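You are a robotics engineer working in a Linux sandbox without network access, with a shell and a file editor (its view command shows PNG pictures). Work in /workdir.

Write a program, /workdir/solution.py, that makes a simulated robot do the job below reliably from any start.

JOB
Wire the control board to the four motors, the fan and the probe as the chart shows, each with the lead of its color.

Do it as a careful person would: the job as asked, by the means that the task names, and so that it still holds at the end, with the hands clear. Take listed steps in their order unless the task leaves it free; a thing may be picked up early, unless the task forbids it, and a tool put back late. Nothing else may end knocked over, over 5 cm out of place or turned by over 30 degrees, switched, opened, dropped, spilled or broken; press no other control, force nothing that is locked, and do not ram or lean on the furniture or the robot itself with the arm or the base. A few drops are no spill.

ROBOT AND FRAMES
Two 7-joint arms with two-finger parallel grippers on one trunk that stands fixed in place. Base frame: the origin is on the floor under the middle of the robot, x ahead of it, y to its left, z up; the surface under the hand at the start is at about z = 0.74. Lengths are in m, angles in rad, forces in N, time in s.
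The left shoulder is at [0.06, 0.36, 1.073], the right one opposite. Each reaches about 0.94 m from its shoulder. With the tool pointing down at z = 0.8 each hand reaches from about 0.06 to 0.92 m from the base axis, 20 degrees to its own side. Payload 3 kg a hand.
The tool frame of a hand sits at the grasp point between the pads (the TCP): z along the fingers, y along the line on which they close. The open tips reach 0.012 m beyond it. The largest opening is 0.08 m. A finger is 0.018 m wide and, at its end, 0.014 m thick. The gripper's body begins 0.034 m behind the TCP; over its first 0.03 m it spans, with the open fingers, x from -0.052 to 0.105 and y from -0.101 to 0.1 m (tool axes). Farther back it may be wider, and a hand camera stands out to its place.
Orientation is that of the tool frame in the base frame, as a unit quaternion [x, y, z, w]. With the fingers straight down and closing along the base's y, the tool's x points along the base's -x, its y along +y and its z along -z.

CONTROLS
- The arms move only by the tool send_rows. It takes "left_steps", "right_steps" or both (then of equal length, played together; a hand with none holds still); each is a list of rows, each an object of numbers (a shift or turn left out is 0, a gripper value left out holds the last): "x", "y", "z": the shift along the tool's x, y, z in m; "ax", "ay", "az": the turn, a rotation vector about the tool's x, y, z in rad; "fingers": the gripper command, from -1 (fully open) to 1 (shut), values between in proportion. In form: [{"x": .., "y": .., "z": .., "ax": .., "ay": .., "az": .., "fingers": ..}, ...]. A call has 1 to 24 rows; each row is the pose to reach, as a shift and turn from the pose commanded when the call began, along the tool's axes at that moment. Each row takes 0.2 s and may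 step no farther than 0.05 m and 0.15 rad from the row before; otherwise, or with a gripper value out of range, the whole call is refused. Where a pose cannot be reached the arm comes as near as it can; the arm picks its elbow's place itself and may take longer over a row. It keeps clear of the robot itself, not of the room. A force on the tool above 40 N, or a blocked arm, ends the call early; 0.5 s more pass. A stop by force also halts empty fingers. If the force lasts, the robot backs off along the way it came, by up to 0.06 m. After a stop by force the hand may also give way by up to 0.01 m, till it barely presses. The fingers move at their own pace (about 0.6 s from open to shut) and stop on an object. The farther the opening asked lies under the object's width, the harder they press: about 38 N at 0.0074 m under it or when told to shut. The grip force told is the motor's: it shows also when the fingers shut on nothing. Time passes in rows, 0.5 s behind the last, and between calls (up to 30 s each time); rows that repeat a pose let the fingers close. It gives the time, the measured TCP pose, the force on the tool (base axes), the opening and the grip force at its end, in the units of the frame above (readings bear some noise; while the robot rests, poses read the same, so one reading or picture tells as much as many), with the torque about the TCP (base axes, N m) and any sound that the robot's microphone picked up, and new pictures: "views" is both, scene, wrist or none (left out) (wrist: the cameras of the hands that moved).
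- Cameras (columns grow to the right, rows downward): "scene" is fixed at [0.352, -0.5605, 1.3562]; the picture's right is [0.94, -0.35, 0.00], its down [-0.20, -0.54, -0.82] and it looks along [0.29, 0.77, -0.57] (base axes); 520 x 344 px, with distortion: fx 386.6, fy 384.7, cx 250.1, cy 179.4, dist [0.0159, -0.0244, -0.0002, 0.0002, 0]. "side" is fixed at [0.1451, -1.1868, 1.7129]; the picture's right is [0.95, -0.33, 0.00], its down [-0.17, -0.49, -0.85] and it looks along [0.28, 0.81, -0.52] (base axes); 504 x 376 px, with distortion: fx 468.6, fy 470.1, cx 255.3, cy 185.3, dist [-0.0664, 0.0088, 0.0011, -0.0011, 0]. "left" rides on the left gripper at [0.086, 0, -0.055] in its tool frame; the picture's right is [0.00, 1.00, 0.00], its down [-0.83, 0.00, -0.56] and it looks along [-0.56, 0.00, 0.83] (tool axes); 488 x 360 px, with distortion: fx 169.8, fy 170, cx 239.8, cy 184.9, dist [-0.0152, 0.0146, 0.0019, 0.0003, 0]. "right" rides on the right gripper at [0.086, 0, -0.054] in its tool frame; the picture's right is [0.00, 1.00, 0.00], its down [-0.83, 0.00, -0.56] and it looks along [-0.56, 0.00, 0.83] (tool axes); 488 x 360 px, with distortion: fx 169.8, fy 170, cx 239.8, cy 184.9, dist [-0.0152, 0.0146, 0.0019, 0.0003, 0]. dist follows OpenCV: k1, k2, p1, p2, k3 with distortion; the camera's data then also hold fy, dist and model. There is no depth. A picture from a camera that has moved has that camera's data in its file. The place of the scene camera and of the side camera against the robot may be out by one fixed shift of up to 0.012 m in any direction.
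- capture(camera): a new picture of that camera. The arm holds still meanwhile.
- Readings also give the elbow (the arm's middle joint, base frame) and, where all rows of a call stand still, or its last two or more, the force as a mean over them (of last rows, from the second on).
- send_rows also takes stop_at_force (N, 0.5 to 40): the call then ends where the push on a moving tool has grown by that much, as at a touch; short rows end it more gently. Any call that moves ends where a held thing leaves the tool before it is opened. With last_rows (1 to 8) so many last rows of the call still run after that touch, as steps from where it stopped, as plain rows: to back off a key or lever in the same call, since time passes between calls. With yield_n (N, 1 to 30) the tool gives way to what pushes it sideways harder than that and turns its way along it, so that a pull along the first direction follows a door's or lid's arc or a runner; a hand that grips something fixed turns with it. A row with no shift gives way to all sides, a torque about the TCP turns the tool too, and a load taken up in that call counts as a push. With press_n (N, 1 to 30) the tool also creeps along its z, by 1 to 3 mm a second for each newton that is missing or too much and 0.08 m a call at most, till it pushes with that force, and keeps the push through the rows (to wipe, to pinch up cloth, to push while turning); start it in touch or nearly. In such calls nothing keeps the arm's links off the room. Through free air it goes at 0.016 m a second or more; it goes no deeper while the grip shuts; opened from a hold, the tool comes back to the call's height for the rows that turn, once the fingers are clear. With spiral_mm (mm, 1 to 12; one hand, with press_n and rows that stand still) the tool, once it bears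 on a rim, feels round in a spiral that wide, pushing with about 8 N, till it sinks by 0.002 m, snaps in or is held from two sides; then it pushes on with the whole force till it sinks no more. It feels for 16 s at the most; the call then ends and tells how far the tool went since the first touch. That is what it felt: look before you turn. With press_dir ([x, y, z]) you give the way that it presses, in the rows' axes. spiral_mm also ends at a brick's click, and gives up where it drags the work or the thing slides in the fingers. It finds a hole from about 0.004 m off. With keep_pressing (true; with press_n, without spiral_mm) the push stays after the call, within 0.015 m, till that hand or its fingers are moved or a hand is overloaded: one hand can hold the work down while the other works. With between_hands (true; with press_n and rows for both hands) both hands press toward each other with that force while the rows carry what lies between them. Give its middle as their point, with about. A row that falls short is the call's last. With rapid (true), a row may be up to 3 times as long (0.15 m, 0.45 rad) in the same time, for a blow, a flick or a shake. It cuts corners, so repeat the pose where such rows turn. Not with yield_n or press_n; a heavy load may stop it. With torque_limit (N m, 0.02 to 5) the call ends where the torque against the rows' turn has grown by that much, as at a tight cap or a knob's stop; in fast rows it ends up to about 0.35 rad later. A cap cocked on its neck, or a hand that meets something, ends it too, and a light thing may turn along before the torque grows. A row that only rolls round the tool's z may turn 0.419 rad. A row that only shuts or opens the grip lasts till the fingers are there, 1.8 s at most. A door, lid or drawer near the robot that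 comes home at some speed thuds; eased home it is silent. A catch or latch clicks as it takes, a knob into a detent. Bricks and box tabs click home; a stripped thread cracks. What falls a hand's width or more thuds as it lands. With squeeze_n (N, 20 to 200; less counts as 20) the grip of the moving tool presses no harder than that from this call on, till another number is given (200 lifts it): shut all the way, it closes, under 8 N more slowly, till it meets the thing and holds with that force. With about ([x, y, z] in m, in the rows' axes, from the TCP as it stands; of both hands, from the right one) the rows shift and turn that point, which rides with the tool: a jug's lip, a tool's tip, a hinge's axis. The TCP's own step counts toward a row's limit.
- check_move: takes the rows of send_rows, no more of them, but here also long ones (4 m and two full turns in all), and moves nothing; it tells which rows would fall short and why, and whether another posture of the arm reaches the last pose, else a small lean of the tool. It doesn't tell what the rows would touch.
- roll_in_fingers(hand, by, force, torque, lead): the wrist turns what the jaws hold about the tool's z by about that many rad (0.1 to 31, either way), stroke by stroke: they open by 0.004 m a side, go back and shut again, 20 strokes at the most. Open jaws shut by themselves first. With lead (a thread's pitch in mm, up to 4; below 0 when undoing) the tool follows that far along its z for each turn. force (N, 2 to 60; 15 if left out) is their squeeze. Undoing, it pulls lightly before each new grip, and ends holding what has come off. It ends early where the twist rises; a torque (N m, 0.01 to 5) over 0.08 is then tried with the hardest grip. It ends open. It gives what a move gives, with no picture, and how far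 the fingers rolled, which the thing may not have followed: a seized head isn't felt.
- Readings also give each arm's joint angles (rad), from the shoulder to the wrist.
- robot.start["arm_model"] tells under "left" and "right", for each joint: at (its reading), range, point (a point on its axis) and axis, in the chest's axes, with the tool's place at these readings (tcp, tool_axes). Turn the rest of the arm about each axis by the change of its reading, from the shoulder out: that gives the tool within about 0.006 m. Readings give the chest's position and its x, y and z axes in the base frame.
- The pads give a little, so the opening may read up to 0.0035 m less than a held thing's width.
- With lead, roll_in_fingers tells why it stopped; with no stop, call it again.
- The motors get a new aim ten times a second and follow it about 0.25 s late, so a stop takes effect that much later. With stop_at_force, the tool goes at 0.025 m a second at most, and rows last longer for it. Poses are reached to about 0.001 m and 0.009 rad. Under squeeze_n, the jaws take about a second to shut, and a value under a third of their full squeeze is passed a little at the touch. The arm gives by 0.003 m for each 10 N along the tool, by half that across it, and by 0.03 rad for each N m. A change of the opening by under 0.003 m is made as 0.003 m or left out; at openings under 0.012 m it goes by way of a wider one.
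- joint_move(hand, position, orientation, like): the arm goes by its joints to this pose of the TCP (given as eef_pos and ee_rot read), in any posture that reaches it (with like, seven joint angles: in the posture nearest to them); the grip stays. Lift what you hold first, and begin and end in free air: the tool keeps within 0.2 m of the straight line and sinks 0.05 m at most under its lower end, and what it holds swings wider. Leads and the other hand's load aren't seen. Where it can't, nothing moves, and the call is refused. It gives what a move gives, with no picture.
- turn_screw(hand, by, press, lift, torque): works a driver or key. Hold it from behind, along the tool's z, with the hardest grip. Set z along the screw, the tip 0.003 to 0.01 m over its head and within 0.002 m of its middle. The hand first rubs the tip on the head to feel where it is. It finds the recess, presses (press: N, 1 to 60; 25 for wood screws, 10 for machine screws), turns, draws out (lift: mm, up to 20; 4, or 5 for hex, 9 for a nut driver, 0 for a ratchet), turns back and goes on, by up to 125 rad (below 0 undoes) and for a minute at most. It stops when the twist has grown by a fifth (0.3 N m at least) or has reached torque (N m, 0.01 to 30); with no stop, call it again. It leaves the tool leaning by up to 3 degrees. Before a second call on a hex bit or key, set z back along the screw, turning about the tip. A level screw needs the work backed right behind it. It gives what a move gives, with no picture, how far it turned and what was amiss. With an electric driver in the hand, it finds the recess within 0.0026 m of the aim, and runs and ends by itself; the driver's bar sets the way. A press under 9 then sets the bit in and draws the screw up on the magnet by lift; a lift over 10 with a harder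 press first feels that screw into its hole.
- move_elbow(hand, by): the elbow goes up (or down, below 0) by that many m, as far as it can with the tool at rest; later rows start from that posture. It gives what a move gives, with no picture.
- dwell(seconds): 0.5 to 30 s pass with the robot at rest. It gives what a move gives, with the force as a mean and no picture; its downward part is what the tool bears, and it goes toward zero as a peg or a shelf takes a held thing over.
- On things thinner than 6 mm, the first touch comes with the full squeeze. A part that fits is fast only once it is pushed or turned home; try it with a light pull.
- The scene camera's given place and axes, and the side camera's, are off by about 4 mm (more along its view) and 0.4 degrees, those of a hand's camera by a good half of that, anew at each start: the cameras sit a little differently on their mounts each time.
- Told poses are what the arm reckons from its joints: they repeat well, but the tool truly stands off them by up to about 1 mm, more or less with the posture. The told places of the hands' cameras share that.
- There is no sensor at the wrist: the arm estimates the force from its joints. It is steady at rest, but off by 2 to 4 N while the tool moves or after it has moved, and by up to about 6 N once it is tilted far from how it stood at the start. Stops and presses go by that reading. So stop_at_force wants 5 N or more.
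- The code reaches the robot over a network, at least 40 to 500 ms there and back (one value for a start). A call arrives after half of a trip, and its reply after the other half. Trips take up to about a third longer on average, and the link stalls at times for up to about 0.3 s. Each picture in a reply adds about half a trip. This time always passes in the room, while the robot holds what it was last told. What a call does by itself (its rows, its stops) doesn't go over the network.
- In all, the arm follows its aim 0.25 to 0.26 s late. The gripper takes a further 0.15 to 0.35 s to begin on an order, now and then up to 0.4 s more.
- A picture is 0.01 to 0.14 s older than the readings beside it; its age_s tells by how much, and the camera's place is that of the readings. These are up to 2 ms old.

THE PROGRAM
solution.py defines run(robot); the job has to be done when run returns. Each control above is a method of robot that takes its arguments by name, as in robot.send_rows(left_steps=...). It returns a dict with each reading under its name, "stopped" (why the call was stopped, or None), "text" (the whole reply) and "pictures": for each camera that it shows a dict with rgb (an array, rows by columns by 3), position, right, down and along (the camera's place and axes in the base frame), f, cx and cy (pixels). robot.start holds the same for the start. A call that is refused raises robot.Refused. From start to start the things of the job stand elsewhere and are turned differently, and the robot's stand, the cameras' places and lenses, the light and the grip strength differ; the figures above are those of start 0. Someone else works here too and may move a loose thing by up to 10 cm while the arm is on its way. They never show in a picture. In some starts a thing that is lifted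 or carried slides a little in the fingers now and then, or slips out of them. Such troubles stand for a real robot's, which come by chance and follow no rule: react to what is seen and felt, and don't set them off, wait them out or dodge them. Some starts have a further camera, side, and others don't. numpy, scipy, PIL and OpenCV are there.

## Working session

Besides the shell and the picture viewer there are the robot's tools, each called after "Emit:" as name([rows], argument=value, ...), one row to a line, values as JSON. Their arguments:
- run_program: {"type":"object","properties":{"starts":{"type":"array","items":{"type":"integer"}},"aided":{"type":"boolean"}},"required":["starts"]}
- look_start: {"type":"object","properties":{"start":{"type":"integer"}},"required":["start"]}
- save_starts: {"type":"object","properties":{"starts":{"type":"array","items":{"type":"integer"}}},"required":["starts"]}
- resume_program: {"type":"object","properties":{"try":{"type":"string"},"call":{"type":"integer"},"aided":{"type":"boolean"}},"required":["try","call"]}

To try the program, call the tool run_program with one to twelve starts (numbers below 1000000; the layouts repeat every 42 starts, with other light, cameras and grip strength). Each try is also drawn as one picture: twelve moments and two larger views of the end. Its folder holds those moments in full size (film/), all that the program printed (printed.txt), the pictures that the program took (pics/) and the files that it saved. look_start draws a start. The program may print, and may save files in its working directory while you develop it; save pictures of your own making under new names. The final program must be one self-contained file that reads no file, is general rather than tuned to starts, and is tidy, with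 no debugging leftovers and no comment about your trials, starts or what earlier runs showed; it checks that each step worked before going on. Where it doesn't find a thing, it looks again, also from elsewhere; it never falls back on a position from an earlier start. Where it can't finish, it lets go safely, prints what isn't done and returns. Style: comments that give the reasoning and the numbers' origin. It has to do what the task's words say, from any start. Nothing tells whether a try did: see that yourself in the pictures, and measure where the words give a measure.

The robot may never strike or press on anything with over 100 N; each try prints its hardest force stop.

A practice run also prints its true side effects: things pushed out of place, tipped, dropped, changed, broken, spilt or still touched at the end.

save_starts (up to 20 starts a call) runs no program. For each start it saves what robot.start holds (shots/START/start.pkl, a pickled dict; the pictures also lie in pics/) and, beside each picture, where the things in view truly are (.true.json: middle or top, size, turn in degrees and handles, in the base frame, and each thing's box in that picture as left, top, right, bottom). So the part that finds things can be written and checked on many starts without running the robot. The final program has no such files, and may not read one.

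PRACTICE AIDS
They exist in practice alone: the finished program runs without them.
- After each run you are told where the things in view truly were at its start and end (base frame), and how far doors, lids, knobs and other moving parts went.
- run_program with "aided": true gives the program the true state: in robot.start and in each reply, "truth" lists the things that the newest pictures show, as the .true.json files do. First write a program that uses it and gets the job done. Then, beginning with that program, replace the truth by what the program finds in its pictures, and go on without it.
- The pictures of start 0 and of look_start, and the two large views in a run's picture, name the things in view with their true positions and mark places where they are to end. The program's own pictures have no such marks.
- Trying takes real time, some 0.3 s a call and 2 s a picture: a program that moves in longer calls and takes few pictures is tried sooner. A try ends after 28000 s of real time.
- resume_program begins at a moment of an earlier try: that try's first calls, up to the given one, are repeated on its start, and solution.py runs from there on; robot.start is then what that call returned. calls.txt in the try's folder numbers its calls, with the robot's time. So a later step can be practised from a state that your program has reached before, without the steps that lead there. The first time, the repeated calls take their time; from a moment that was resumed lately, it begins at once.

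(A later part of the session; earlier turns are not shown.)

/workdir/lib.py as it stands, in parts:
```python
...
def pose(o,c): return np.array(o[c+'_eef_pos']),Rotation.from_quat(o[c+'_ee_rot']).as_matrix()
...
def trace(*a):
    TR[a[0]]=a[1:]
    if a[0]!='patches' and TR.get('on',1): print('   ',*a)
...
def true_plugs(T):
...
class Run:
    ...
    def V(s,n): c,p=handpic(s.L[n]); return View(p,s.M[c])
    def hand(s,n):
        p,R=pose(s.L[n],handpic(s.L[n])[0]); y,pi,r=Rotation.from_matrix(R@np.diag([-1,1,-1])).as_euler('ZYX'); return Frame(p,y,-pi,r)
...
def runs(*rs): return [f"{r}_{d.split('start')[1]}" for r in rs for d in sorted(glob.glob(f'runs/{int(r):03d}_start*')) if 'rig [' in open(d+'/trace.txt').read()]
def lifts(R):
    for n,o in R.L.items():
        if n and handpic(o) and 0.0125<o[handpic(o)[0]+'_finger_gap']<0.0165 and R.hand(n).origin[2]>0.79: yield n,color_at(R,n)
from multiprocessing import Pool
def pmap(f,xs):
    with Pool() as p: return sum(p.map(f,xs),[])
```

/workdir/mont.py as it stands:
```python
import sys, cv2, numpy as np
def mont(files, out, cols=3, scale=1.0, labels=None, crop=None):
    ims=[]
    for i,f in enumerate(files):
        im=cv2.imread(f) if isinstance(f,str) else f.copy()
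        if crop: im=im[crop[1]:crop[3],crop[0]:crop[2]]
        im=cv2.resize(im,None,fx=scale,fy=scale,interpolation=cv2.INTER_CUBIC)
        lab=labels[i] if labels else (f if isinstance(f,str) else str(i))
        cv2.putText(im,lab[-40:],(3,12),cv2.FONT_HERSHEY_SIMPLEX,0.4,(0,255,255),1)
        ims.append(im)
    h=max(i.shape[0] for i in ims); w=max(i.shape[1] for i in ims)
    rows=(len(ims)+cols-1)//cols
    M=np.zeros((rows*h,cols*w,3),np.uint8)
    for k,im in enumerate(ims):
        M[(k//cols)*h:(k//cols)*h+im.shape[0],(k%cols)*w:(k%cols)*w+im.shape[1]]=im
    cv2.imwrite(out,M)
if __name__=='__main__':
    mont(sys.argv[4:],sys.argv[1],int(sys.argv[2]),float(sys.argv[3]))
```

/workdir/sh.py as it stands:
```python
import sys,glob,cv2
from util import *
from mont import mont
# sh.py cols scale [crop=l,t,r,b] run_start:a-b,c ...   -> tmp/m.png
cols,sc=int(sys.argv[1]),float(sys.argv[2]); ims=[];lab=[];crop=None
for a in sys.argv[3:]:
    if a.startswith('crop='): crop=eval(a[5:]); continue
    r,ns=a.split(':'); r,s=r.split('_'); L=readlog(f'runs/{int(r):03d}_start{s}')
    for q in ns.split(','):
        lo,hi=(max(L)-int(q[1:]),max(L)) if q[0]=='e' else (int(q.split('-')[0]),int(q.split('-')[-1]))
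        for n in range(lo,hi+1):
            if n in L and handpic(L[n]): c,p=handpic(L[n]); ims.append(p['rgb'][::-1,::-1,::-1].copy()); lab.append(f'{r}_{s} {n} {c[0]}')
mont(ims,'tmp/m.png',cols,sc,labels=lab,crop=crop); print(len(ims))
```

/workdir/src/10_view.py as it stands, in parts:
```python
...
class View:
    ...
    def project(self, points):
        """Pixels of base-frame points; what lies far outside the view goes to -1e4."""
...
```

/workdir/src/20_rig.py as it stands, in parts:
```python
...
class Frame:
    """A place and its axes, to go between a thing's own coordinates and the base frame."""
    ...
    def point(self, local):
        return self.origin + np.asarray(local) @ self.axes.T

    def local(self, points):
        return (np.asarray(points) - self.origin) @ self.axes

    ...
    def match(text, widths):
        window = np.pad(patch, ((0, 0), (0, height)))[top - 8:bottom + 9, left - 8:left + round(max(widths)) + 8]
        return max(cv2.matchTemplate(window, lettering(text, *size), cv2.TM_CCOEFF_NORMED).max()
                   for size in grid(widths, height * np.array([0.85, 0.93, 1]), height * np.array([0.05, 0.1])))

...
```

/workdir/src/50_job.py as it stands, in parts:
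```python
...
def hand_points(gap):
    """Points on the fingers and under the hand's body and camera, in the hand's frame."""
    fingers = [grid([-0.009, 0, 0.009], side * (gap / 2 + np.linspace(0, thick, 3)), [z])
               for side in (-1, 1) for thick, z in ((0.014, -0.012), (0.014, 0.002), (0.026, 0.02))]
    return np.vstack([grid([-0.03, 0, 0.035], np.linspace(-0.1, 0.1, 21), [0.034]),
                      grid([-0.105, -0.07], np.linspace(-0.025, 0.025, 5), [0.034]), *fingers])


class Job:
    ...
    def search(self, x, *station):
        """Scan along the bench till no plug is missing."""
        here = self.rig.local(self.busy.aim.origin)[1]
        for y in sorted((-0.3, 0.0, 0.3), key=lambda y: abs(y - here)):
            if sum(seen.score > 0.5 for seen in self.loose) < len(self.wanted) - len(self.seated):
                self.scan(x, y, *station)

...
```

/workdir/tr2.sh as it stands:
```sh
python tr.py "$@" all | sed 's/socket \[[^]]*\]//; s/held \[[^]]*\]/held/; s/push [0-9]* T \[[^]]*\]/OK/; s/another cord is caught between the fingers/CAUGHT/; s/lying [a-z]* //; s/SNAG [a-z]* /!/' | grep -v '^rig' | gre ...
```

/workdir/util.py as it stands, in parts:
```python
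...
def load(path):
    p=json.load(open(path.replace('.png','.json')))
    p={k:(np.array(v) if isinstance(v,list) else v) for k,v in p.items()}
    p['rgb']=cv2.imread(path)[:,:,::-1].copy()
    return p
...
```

View /workdir/tmp/m.png

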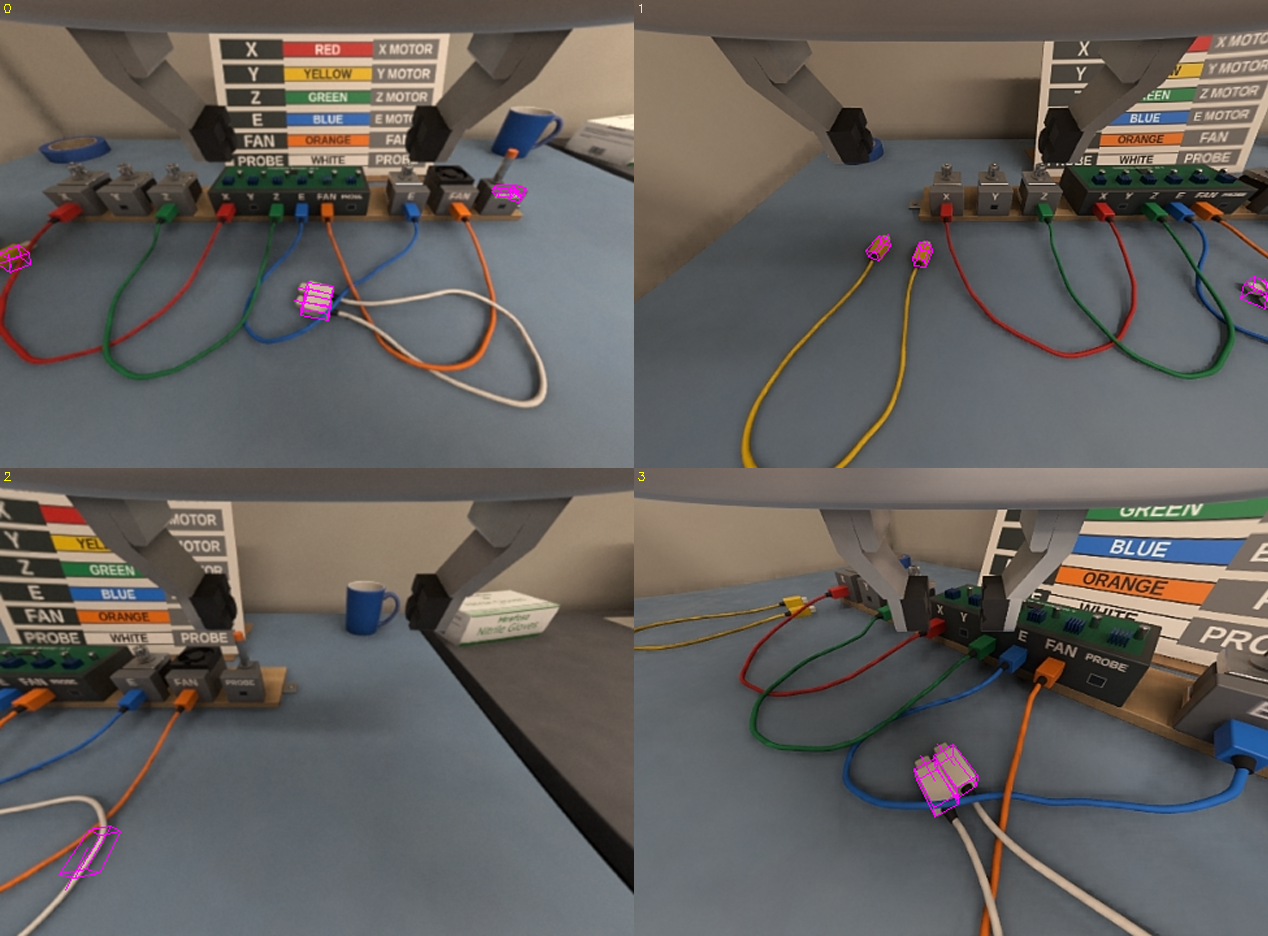

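```bash
cd /workdir && W=520 bash tr2.sh 11_16 11_23 11_35 11_4 11_9 | sed 's/| push 30 T \[[^]]*\]//g' | grep -E '==|!|stopped|reach'; cat > t_moved.py <<'EOF'
from lib import *
# has any lead been moved before we touched anything? compare first scans with the truth
for r in runs(8,9,10,11):
    rr,st=r.split('_'); T=open(f'runs/{int(rr):03d}_start{st}/trace.txt').read()
    m=re.search(r'rig \[(.*?)\] (\S+)',T); rig=Frame(np.array(m.group(1).split(),float)/1000,float(m.group(2)))
    tp=[]
    for f in glob.glob(f'shots/{int(st)%42}/pics/*.true.json'):
        j=json.load(open(f)); j=j['things'] if isinstance(j,dict) else j
        tp+=true_plugs(j)
    done=set(); out=[]
    for m in re.finditer(r'lying (\w+) \[(.*?)\]',T):
        c=m.group(1)
        if c in done: continue
        done.add(c); p=rig.point(np.array(m.group(2).split(),float)/1000)
        out.append(int(1000*min([np.linalg.norm((f.origin-p)[:2]) for k,f in tp if k==c],default=-.001)))
    print(r,out,end=' | ')
EOF
python t_moved.py
```

```text
== runs/011_start16
red 0.09 left | 49:[-115 159 -23] [11 -1 2] 0.9 0.85 | grip T 2.5 | 51:!the fingers came down on something.
red 0.09 left | 58:[-115 159 -23] [12 -2 3] 0.91 0.86 | grip F 3.66 | gap 0.0 | 61:!the fingers shut on nothing.
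orange -0.24 right | 226:[-88 -360 -22] [-63 -3 1] 0.92 0.96 | 232:held [0.1 2.1] 1.0  0.89 | OK   | 239:right [-4.8 0.5 -3.6] [1.1, 1.3, -0.2] 0.0231 [] | 239:!the right hand fell short. | 240:right [-4.6 0.7 -3.6] [0.4, 1.2, 0.4] 0.04 [] | 241:right [-4.6 0.7 -3.6] [0.6, 1.2, 0.1] 0.04 []
== runs/011_start23
yellow 0.054 left | 171:[-5 385 -22] [-0 0 -1] 0.89 0.96 | grip T 0.25 | put [-83 250 -12] -17.19 0.57 | 182:!the plug did not get to its socket.
yellow 0.24 left | 219:[-45 361 -22] [55 -0 -0] 0.87 0.96 | grip T 0.6 | 221:!the fingers came down on something.
yellow 0.24 left | 227:[-46 361 -22] [55 -0 -0] 0.87 0.99 | grip F 2.04 | 229:!the fingers came down on something.
== runs/011_start35
red 0.09 left | 198:[-174 156 -23] [-29 -2 1] 0.76 0.77 | grip T 0.5 | put [-123 122 -12] -34.38 0.17 | 208:!CAUGHT.
== runs/011_start4
yellow 0.054 left | 189:[-126 292 -23] [-18 -2 0] 0.76 0.77 | grip T 0.88 | 196:held [0.5 8.1] 1.0  0.54 | push 30 F [5.3 -0.4 0.2] | 200:left [-7.8 -0.2 -1.3] [-30.8, 2.0, 7.6] 0.0154 [] | push 30 F [12.3 -0.1 -1.3] | 203:held [-5. -0.4 3.2] [0.3 10.5] 1.0 socket [0. 0.2 -0.4] 0.57 | put [-103 51 -12] -17.19 0.35 | 209:!the plug has slid in the fingers.
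== runs/011_start9
orange -0.24 right | 207:[-55 -346 -23] [-43 -3 1] 0.91 0.96 | grip T 1.2 | 209:!the fingers came down on something.
8_1 [1, 1, 1, 1, 1, 1] | 8_7 [0, 0, 19, 0, 0, 5] | 9_0 [0, 0, 1, 0, 4, 13] | 9_10 [0, 1, 1, 0, 0, 1] | 9_23 [1, 0, 1, 1, 0, 2] | 9_7 [0, 0, 17, 0, 0, 1] | 10_0 [0, 0, 39, 0, 49, 0] | 10_12 [1, 0, 0, 23, 1, 3] | 10_13 [1, 7, 1, 12, 1, 0] | 10_15 [0, 1, 1, 1, 0, 0] | 10_2 [0, 0, 2, 0, 0, 2] | 10_23 [1, 1, 1, 0, 3, 1] | 10_26 [0, 1, 1, 58, 1, 0] | 10_30 [0, 0, 0, 1, 1, 1] | 10_35 [0, 1, 1, 25, 41] | 10_5 [1, 0, 1, 0, 0, 0] | 10_7 [0, 0, 0, 27, 0] | 10_8 [0, 1, 0, 1, 1, 1] | 11_0 [0, 0, 0, 0, 0, 43] | 11_11 [1, 1, 0, 1, 1, 1] | 11_16 [1, 0, 0, 20, 1, 1] | 11_17 [0, 0, 0, 0, 4, 0] | 11_18 [0, 1, 1, 1, 2, 0] | 11_23 [0, 1, 1, 1, 1, 0] | 11_3 [1, 0, 4, 1, 1, 1] | 11_35 [0, 1, 0, 33, 0, 29] | 11_4 [1, 6, 0, 0, 0, 0] | 11_6 [0, 0, 1, 0, 1, 1] | 11_7 [0, 0, 1, 26, 0, 1] | 11_9 [0, 0, 0, 0, 0, 0] | 
```

```bash
cd /workdir
sed -n '/^\[189\]/,/^\[225\]/p' runs/011_start4/trace.txt | grep -v scan | cut -c1-200 | sed 's/the force on the tool.*//' ; sed -n '/^\[171\]/,/^\[182\]/p' runs/011_start23/trace.txt | grep -v scan | cut -c1-160; grep -o "'yellow', [-0-9]*, [0-9]*" runs/011_start23/trace.txt | head -12 | paste -s; python sh.py 4 0.75 11_4:187,193,196,203 11_16:47,48,49,66 11_23:169,175,217,219 11_9:205,206,207 11_3:228
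```

```text
[189] lying yellow [-126.9  292.3  -23.2] [-18.9  -2.    0.9] 0.76 0.77
[189] grip True 0.88
[192] gap 0.0154
[196] held [-0.4 -0.2  2.2] [0.5 8.1] 1.0 socket [-0.   0.4 -0.4] 0.54
[198]      left [-15.7  -0.4   0.3] [-1.4, 1.0, -0.8] 0.0154 ["stopped in row 10 (left hand): 
[198] push 16 False [ 4.3 -0.3  0.3]
[199]      left [-14.7  -0.5   0.2] [-5.8, 0.2, 1.4] 0.0154 ["stopped in row 8 (left hand): 
[199] push 30 False [ 5.3 -0.4  0.2]
[200]      left [-7.8 -0.2 -1.3] [-30.8, 2.0, 7.6] 0.0154 []
[201] push 30 False [12.3 -0.1 -1.3]
[203] held [-5.  -0.4  3.2] [ 0.3 10.5] 1.0 socket [ 0.   0.2 -0.4] 0.57
[203] put [-103.6   51.1  -12. ] -17.19 0.35
[209] Trying again: the plug has slid in the fingers.
[212] CONNECT yellow 0.054 left
[215] lying yellow [-81.   30.2 -22.1] [-57.9  -4.    0.9] 0.84 0.94
[215] grip True 0.1
[218] gap 0.0154
[221] held [-0.2 -0.2  0.1] [0.5 1.2] 1.0 socket [-0.   0.4  0. ] 0.61
[223]      left [-15.2  -0.1   0.1] [-1.3, 0.7, -0.7] 0.0154 ["stopped in row 11 (left hand): 
[223] push 16 False [ 4.8 -0.   0.1]
[224]      left [-10.2   0.   -0.5] [-1.0, -0.1, -1.3] 0.0154 ['heard: snap', "stopped in row 11 (left hand): 
[224] push 30 True [ 9.8  0.1 -0.5]
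[227] CONNECT yellow 0.24 left
[230] lying yellow [-42.7 375.4 -23.1] [56.  -0.6  0.3] 0.9 0.9
[230] grip True 0.7
[233] gap 0.0164
[233] put [-101.5  396.1  -12. ] 34.38 0.32
[235]      left [-0.2  0.6  5.2] [-2.0, 1.4, 0.7] 0.0164 ["stopped in row 5 (left hand): 
[242] CONNECT yellow 0.24 left
[245] lying yellow [-97.7 399.  -23.1] [72.6 -1.3  0.3] 0.93 0.98
[245] grip False 1.44
[248] gap 0.0032
[248] put [-165.1  373.   -12. ] 35.52 0.32
[258] tuck left -0.26 [ -9.1  27.9 -29.1 218.5  38.9  46.8 -68.8] [-0.  -0.7  0.1  0.5  1.5  0.2]
[258] CONNECT yellow 0.24 left
[261] lying yellow [-146.2  404.   -23.1] [78.  -0.8  0.8] 0.93 0.98
[261] grip True 0.0
[264] gap 0.0154
[267] held [-0.2 -0.1  0.9] [0.7 0.1] 1.0 socket [-0.   0.2 -0.4] 0.85
[269]      left [-10.2  -0.2   0.7] [0.6, 1.2, -0.6] 0.0154 ['heard: snap', "stopped in row 15 (left hand): 
[269] push 16 True [ 9.8 -0.1  0.7]
[275] CHECK 0.32 red [ 1.8  0.4 -0.3] 1.0
[275] CHECK -0.32 white [ 0.1  0.  -0.4] 0.81
[275] CHECK -0.17 blue [1.  1.7 0.2] 1.0
[275] CHECK -0.09 white [-0.   0.6 -0.1] 0.61
[275] CHECK 0.09 red [ 1.1  0.4 -0.3] 1.0
[275] CHECK 0.17 green [ 2.  -0.4 -0.7] 0.83
[275] CHECK -0.24 orange [-1.   0.7  1.5] 1.0
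[275] CHECK 0.24 yellow [-0.2  0.   0.9] 1.0
[275] CHECK -0.018 blue [ 0.6 -0.7 -0.4] 0.82
[275] CHECK -0.054 orange [ 0.9 -0.6 -0.5] 1.0
[275] CHECK 0.054 yellow [ 0.8  0.  -0.1] 1.0
[275] CHECK 0.018 green [ 0.9 -0.3 -0.2] 1.0
[171] lying yellow [ -5.7 385.4 -22. ] [-0.2  0.4 -1. ] 0.89 0.96
[171] grip True 0.25
[174] gap 0.0151
[176]      left [ 42.6 182.2   0.2] [-1.0, 3.0, 0.4] 0.0149 ["stopped in row 7 (left hand): the force on the tool changed by as much as was asked; the commanded
[176] put [-83.  250.9 -12. ] -17.19 0.57
[177]      left [62.4 98.7  1.2] [-1.3, 2.2, -0.4] 0.0151 ["stopped in row 3 (left hand): the force on the tool changed by as much as was asked; the commanded p
[178]      left [0.1 0.1 9.3] [-0.7, 1.1, 1.1] 0.0149 ["stopped in row 11 (left hand): the force on the tool changed by as much as was asked; the commanded pose
[182] Trying again: the plug did not get to its socket.
'yellow', -10, 434	'yellow', -11, 376	'yellow', -11, 383	'yellow', -11, 443	'yellow', -11, 383	'yellow', -12, 443	'yellow', -10, 381	'yellow', -11, 428	'yellow', -8, 443	'yellow', -8, 382	'yellow', -8, 443	'yellow', -8, 382
15
```

View /workdir/tmp/m.png

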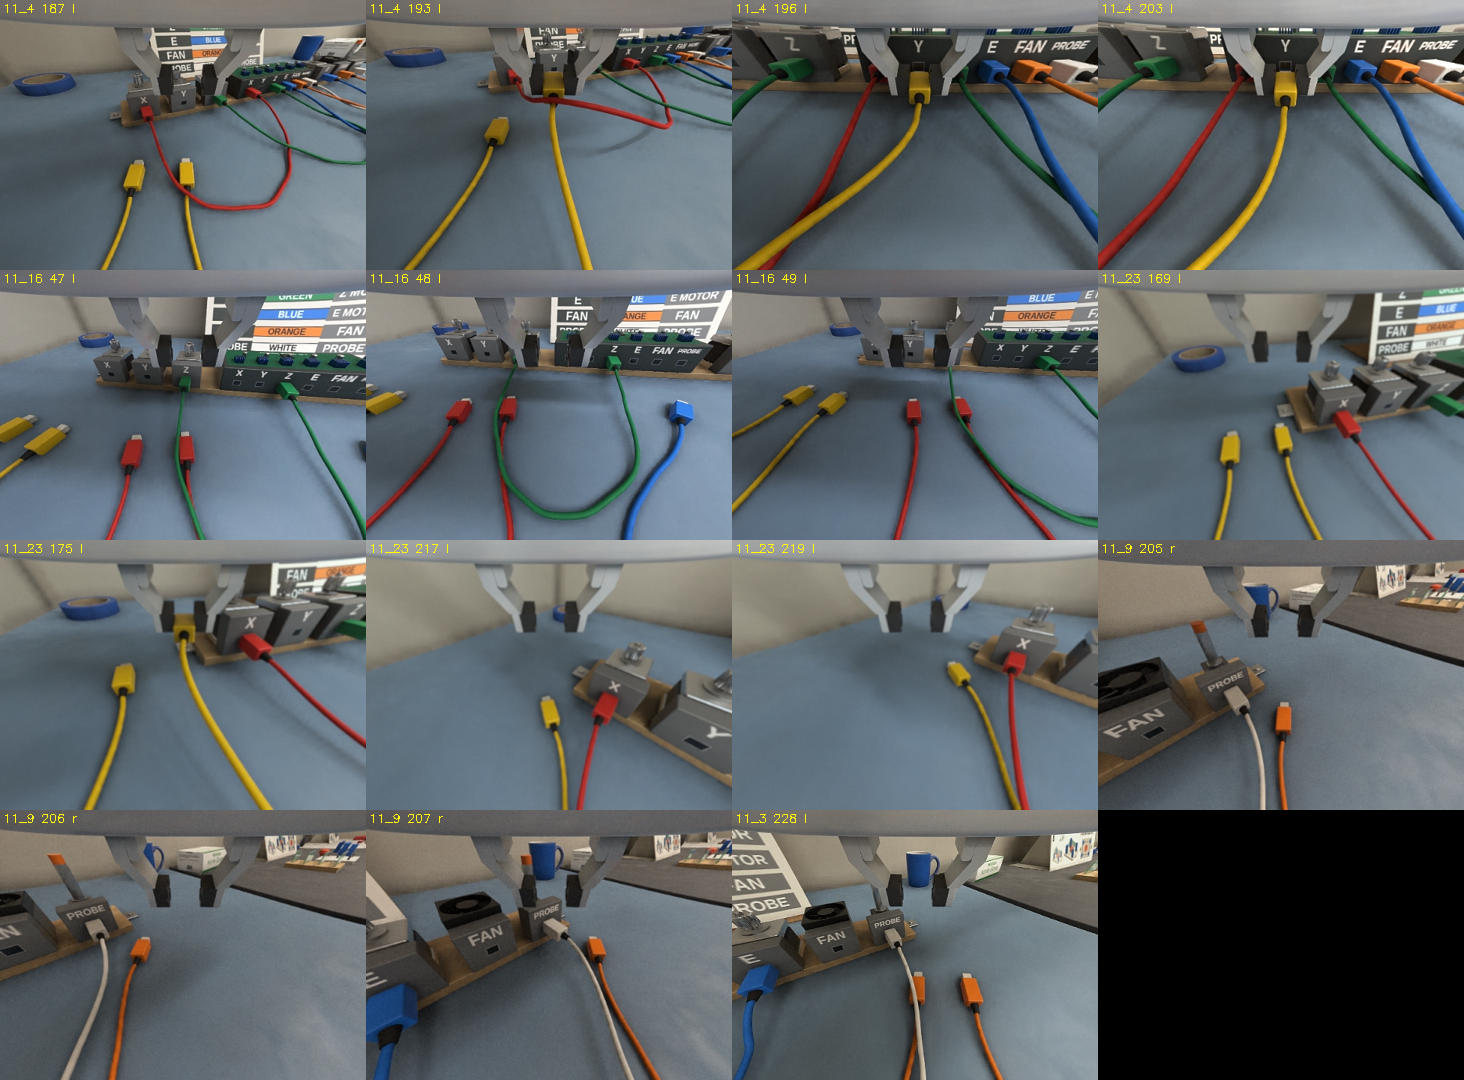

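```bash
cd /workdir && cat > t_x.py <<'EOF'
from lib import *
ims=[]
def hp(o,c):
    p,Rm=pose(o,c); y,pi,r=Rotation.from_matrix(Rm@np.diag([-1,1,-1])).as_euler('ZYX'); return Frame(p,y,-pi,r)
for r,n,c,ys in (('11_23',221,'left',0.315),('11_23',229,'left',0.315),('11_9',209,'right',-0.315),('11_16',51,'left',0.175),('11_16',60,'left',0.175),('11_3',232,'left',-0.315)):
    R=Run(r); o=R.L[n]; h=hp(o,c); g=o[c+'_finger_gap']
    print(r,n,R.rig.local(h.origin)*1000,np.degrees(h.numbers[3:]),g,o[c+'_force'],o[c+'_ft_torque'],o['stopped'] and o['stopped'][:20])
    for nm,q in (('sleeve end',[-0.039,ys,0.003]),('body rear corner',[-0.028,ys+np.sign(ys)*0.008,0.007]),('housing corner',[0,np.sign(ys)*0.338,0.028]),('shaft',[0.022,ys,0.048])):
        print('    ',nm,h.local(R.rig.point(q))*1000,end='')
    print()
# overlay of hand model on own picture
R=Run('11_9'); v=R.V(206); h=R.hand(206); im=cv2.resize(v.pixels[:,:,::-1],None,fx=3,fy=3,interpolation=cv2.INTER_CUBIC)
for p in hand_points(0.023):
    if abs(p[0]+0.009)<1e-4:
        u=(v.project(h.point(p))*3+1).astype(int); cv2.circle(im,tuple(u.tolist()),3,(0,0,255),-1)
cv2.imwrite('tmp/m.png',im[::-1,::-1][:480,250:1250])
EOF
python t_x.py
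```

```text
11_23 221 [-47.93 358.76   1.  ] [ 55.16  14.09 -17.15] 0.0232 [-0.6, 0.6, 1.9] [-0.02, -0.08, -0.04] stopped in row 13 (l
     sleeve end [-29.56 -33.54  -0.43]     body rear corner [-16.15 -38.08  -1.04]     housing corner [ 16.35 -55.97   7.56]     shaft [ 14.95 -91.93  18.41]
11_23 229 [-77.82 317.21 -11.6 ] [24.45  7.55 -0.35] 0.023 [0.1, 1.2, 2.5] [0.07, -0.14, 0.0] stopped in row 18 (l
     sleeve end [ 35.95 -18.31   9.85]     body rear corner [ 49.7  -15.66  12.08]     housing corner [ 83.9  -13.85  28.74]     shaft [ 96.79 -44.06  47.02]
11_9 209 [ -58.97 -345.21   -1.2 ] [-14.61  11.7   17.22] 0.034 [-2.3, -2.3, 3.3] [-0.08, 0.13, 0.31] stopped in row 14 (r
     sleeve end [12.31 33.24 -8.49]     body rear corner [25.52 28.9  -5.73]     housing corner [60.02 26.01 10.14]     shaft [79.24 57.44 17.61]
11_16 51 [-118.93  158.58   11.7 ] [11.78 13.88  0.19] 0.0231 [0.5, 1.9, -0.8] [-0.17, 0.06, 0.01] stopped in row 11 (l
     sleeve end [ 77.13  -0.34 -28.02]     body rear corner [ 90.13   5.24 -27.13]     housing corner [152.52 151.27 -21.4 ]     shaft [145.9  -12.71   1.37]
11_16 60 [-212.02  121.46  -12.9 ] [36.69  7.47 -0.06] 0.0143 [1.6, 2.6, 4.8] [-0.31, 0.3, -0.1] stopped in row 18 (l
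     sleeve end [171.34 -60.48  -6.5 ]     body rear corner [185.34 -60.64  -4.3 ]     housing corner [302.19  46.89   1.67]     shaft [225.68 -96.98  31.72]
11_3 232 [-154.58 -262.05  -12.7 ] [-48.26   7.6    0.14] 0.0141 [-1.1, 2.5, 2.6] [-0.07, -0.24, 0.03] stopped in row 19 (l
     sleeve end [117.49  51.03   0.04]     body rear corner [131.2   53.92   2.24]     housing corner [163.54  64.88  19.08]     shaft [163.68  96.65  39.16]
```

View /workdir/tmp/m.png

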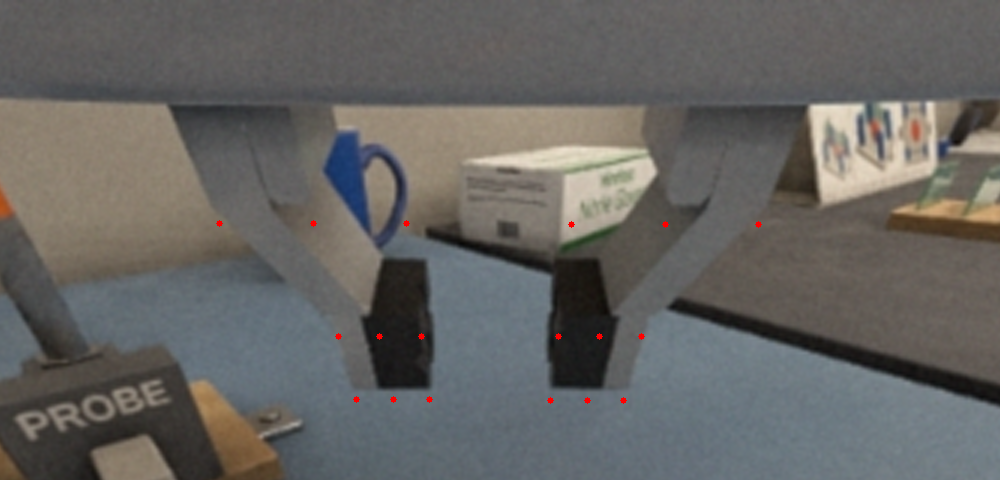

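```bash
cd /workdir; cat > t_ins.py <<'EOF'
from lib import *
import sys
def f(r):
    R=Run(r); out=[]; cur=None
    for l in R.T.split('\n'):
        m=re.match(r'\[(\d+)\] CONNECT (\w+) (\S+) (\w+)',l)
        if m: c,y,arm=m.group(2),float(m.group(3)),m.group(4)
        m=re.match(r'\[(\d+)\] held \[(.*?)\] \[(.*?)\] (\S+) socket \[(.*?)\] (\S+)',l)
        if m: cur=dict(r=r,n=int(m.group(1)),c=c,y=y,arm=arm,d=np.array(m.group(2).split(),float),a=np.array(m.group(3).split(),float),s=np.array(m.group(5).split(),float),p=[]); out.append(cur)
        m=re.match(r'\[(\d+)\] push (\d+) (\w+) \[(.*?)\]',l)
        if m and cur:
            o=R.L[int(m.group(1))]; p,Rm=pose(o,arm); e=Rotation.from_matrix(Rm@np.diag([-1,1,-1])).as_euler('ZYX',degrees=True)
            cur['p'].append((m.group(3)[0],np.array(m.group(4).split(),float))); cur.setdefault('e',e)
    return out
D=pmap(f,runs(*sys.argv[1:])); pickle.dump(D,open('tmp/ins.pkl','wb'))
ok=[d for d in D if d['p'] and d['p'][-1][0]=='T']
print(len(D),len(ok)); q=[0,2,25,50,75,98,100]
print('held pitch',np.percentile([d['a'][1] for d in ok],q),'yaw',np.percentile([d['a'][0] for d in ok],q))
print('final',np.percentile([d['p'][-1][1] for d in ok],q,axis=0).T)
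print('first F depth',np.percentile([d['p'][0][1][0] for d in ok if d['p'][0][0]=='F'],q))
for d in D:
    if d['p'] and (d['p'][-1][0]=='F' or d['p'][0][1][0]<3 or d['p'][-1][1][0]<7.6 or abs(d['a'][1])>4.5): print(d['r'],d['n'],d['c'],d['y'],d['arm'],d['d'],d['a'],d['e'].round(1),*[f'{a}{b}' for a,b in d['p']])
for r in sorted({d['r'] for d in ok}):
    print(r,[ (a[0],np.mean([d['p'][-1][1] for d in ok if d['r']==r and d['arm']==a],0).round(1).tolist()) for a in ('left','right') if any(d['r']==r and d['arm']==a for d in ok)],end='; ')
EOF
python t_ins.py 10 11; python sh.py 3 3 crop=170,50,320,170 11_6:290,318 11_4:196
```

```text
288 276
held pitch [-3.6 -0.7  0.4  1.   1.8  5.6  6.9] yaw [-1.6 -0.8 -0.2  0.   0.3  0.7  1. ]
final [[ 6.7   8.1   9.1   9.5   9.9  11.15 11.9 ]
 [-1.1  -0.7  -0.23 -0.    0.2   0.6   0.9 ]
 [-0.9  -0.6  -0.1   0.1   0.4   0.85  1.6 ]]
first F depth [2.   3.14 4.7  5.3  6.1  7.62 9.  ]
10_0 20 red 0.32 left [-0.1 -0.   0.5] [-0.3  6.9] [-0.3 -8.1  0. ] F[6.8 0.2 1. ] T[9.1 0.3 0.8]
10_0 49 green 0.018 left [-0.9 -0.   0.1] [-0.8 -3.6] [  0.2 -18.2   0.1] F[ 4.3 -0.2 -0.1] T[ 7.2  0.2 -0.2]
10_0 167 yellow 0.24 left [ 0.1  0.3 -1.5] [-0.3  6. ] [ 0.  -8.6  0. ] T[9.5 0.2 0.5]
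10_13 238 orange -0.054 left [0.2 0.2 0.6] [0.3 6. ] [-0.3 -9.3 -0.1] F[ 4.7  0.2 -0.2] T[8.9 0.2 0.4]
10_23 19 white -0.09 right [-0.   0.   0.4] [-0.3  0.3] [ -0.3 -14.4  -0.2] F[3.5 0.6 0.3] T[7.5 0.6 0.6]
10_23 173 yellow 0.054 left [-0.2 -0.2  0.7] [0.2 6.1] [-0.1 -8.5  0.1] F[ 3.8 -0.2  0.6] T[ 8.6 -0.3  0.4]
10_26 103 red 0.32 left [ 0.  -0.1  0.5] [0.4 5.3] [ 0.1 -9.4 -0.4] T[10.1 -0.4  0.5]
10_30 211 orange -0.24 right [ 0.1 -0.   2.1] [0.1 1.3] [  0.2 -13.2  -0.1] F[ 2.1 -0.5  0. ] T[ 9.1  0.1 -0.1]
10_5 20 white -0.32 right [ 0.1 -0.4 -4.3] [-0.2 12. ] [ 0.1 -8.5 -0.5] F[2.  0.  0.5] F[10.  -0.1 -1.2] F[10.3  0.  -1.3]
10_5 164 red 0.09 left [ 0.4 -0.2  2.8] [0.5 4.7] [-0.1 -9.9 -0.1] T[ 8.1 -0.7 -0.3]
10_8 209 yellow 0.24 left [-0.3 -0.2  0.9] [0.6 2.1] [  0.1 -12.7   0.1] F[ 2.5  0.4 -0. ] F[ 7.2  0.2 -0.2] T[ 9.5  0.4 -0. ]
11_0 51 white -0.32 right [-1.  -0.2 -0. ] [0.1 4.8] [  0.  -10.3  -0.1] T[ 9.5 -0.3  0.4]
11_16 75 red 0.09 left [-0.7 -0.4  1.7] [1.  5.7] [-0.1 -8.8  0. ] F[ 5.  -0.5  0.5] T[ 9.9 -0.3  0.4]
11_23 22 red 0.32 left [-0.7  0.1  0.9] [0.3 3. ] [ -0.5 -12.1   0. ] F[ 2.9 -0.1  0.9] T[ 7.4 -0.   1.2] T[ 8.4 -0.3  1.3]
11_23 241 yellow 0.24 left [0.9 0.  0.4] [-0.1  0.6] [ -0.2 -14.5  -0.1] F[ 2.  -0.3  0.9] T[ 6.6 -0.5  1. ] T[ 6.7 -0.6  1. ]
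11_4 196 yellow 0.054 left [-0.4 -0.2  2.2] [0.5 8.1] [ 0.2 -8.3  0.1] F[ 4.3 -0.3  0.3] F[ 5.3 -0.4  0.2] F[12.3 -0.1 -1.3]
11_6 290 orange -0.24 left [-0.3  0.1 -0.8] [0.4 2.2] [  0.3 -12.7   0.2] F[ 1.6  0.9 -0.3] F[ 1.8  0.8 -0.2] F[2.1 0.5 0.1]
11_6 296 orange -0.24 left [-0.9  0.1 -0.3] [0.4 2.7] [  0.2 -11.9   0.4] F[ 2.2  0.6 -0.2] F[ 2.5  0.4 -0. ] F[ 2.6  0.3 -0. ]
11_9 118 blue -0.018 left [-0.3 -0.3 -0.1] [-0.1  5.5] [ 0.1 -8.8 -0. ] F[ 5.5  0.1 -0.4] T[ 9.8  0.2 -0.4]
11_9 197 orange -0.054 left [-0.6 -0.5  1.4] [-0.1  6.9] [-0.1 -8.   0.4] F[ 4.  -0.1  0.2] T[ 9.2 -0.2  0.3]
10_0 [('l', [9.2, 0.1, 0.0]), ('r', [9.6, 0.0, 0.4])]; 10_12 [('l', [9.4, -0.3, 0.1]), ('r', [9.1, 0.3, 0.0])]; 10_13 [('l', [9.4, 0.3, 0.1]), ('r', [10.4, -0.3, 0.2])]; 10_15 [('l', [10.0, -0.0, 0.1]), ('r', [9.2, 0.3, 0.4])]; 10_2 [('l', [9.4, -0.0, -0.0]), ('r', [9.0, -0.2, 0.6])]; 10_23 [('l', [9.5, -0.4, 0.2]), ('r', [8.6, 0.3, 0.4])]; 10_26 [('l', [9.6, -0.3, 0.3]), ('r', [9.6, 0.2, 0.4])]; 10_30 [('l', [9.4, -0.2, -0.0]), ('r', [8.9, 0.1, 0.0])]; 10_35 [('l', [10.0, -0.2, 0.1]), ('r', [8.8, 0.4, 0.4])]; 10_5 [('l', [9.2, -0.3, 0.1]), ('r', [9.2, 0.2, 0.0])]; 10_7 [('l', [10.0, 0.1, -0.1]), ('r', [8.9, 0.1, 0.5])]; 10_8 [('l', [9.7, -0.0, 0.0]), ('r', [9.6, 0.2, 0.5])]; 11_0 [('l', [9.6, 0.2, -0.2]), ('r', [9.2, -0.3, 0.1])]; 11_11 [('l', [9.7, 0.2, 0.1]), ('r', [9.9, 0.3, 0.2])]; 11_16 [('l', [9.4, -0.1, 0.1]), ('r', [8.4, -0.2, -0.0])]; 11_17 [('l', [9.9, -0.1, -0.0]), ('r', [8.9, 0.0, 0.6])]; 11_18 [('l', [9.7, 0.3, -0.2]), ('r', [9.2, -0.1, 0.5])]; 11_23 [('l', [9.3, -0.5, 0.4]), ('r', [9.5, 0.2, 0.1])]; 11_3 [('l', [9.8, 0.1, 0.1]), ('r', [11.6, 0.5, -0.7])]; 11_35 [('l', [10.3, -0.3, 0.0]), ('r', [9.3, 0.5, 0.1])]; 11_4 [('l', [10.0, -0.2, 0.0]), ('r', [9.8, 0.1, -0.1])]; 11_6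 [('l', [9.2, 0.1, 0.2]), ('r', [7.7, -0.4, 0.2])]; 11_7 [('l', [9.8, -0.1, -0.0]), ('r', [8.8, 0.2, 0.4])]; 11_9 [('l', [9.6, -0.1, 0.2]), ('r', [8.4, -0.1, 0.8])]; 3
```

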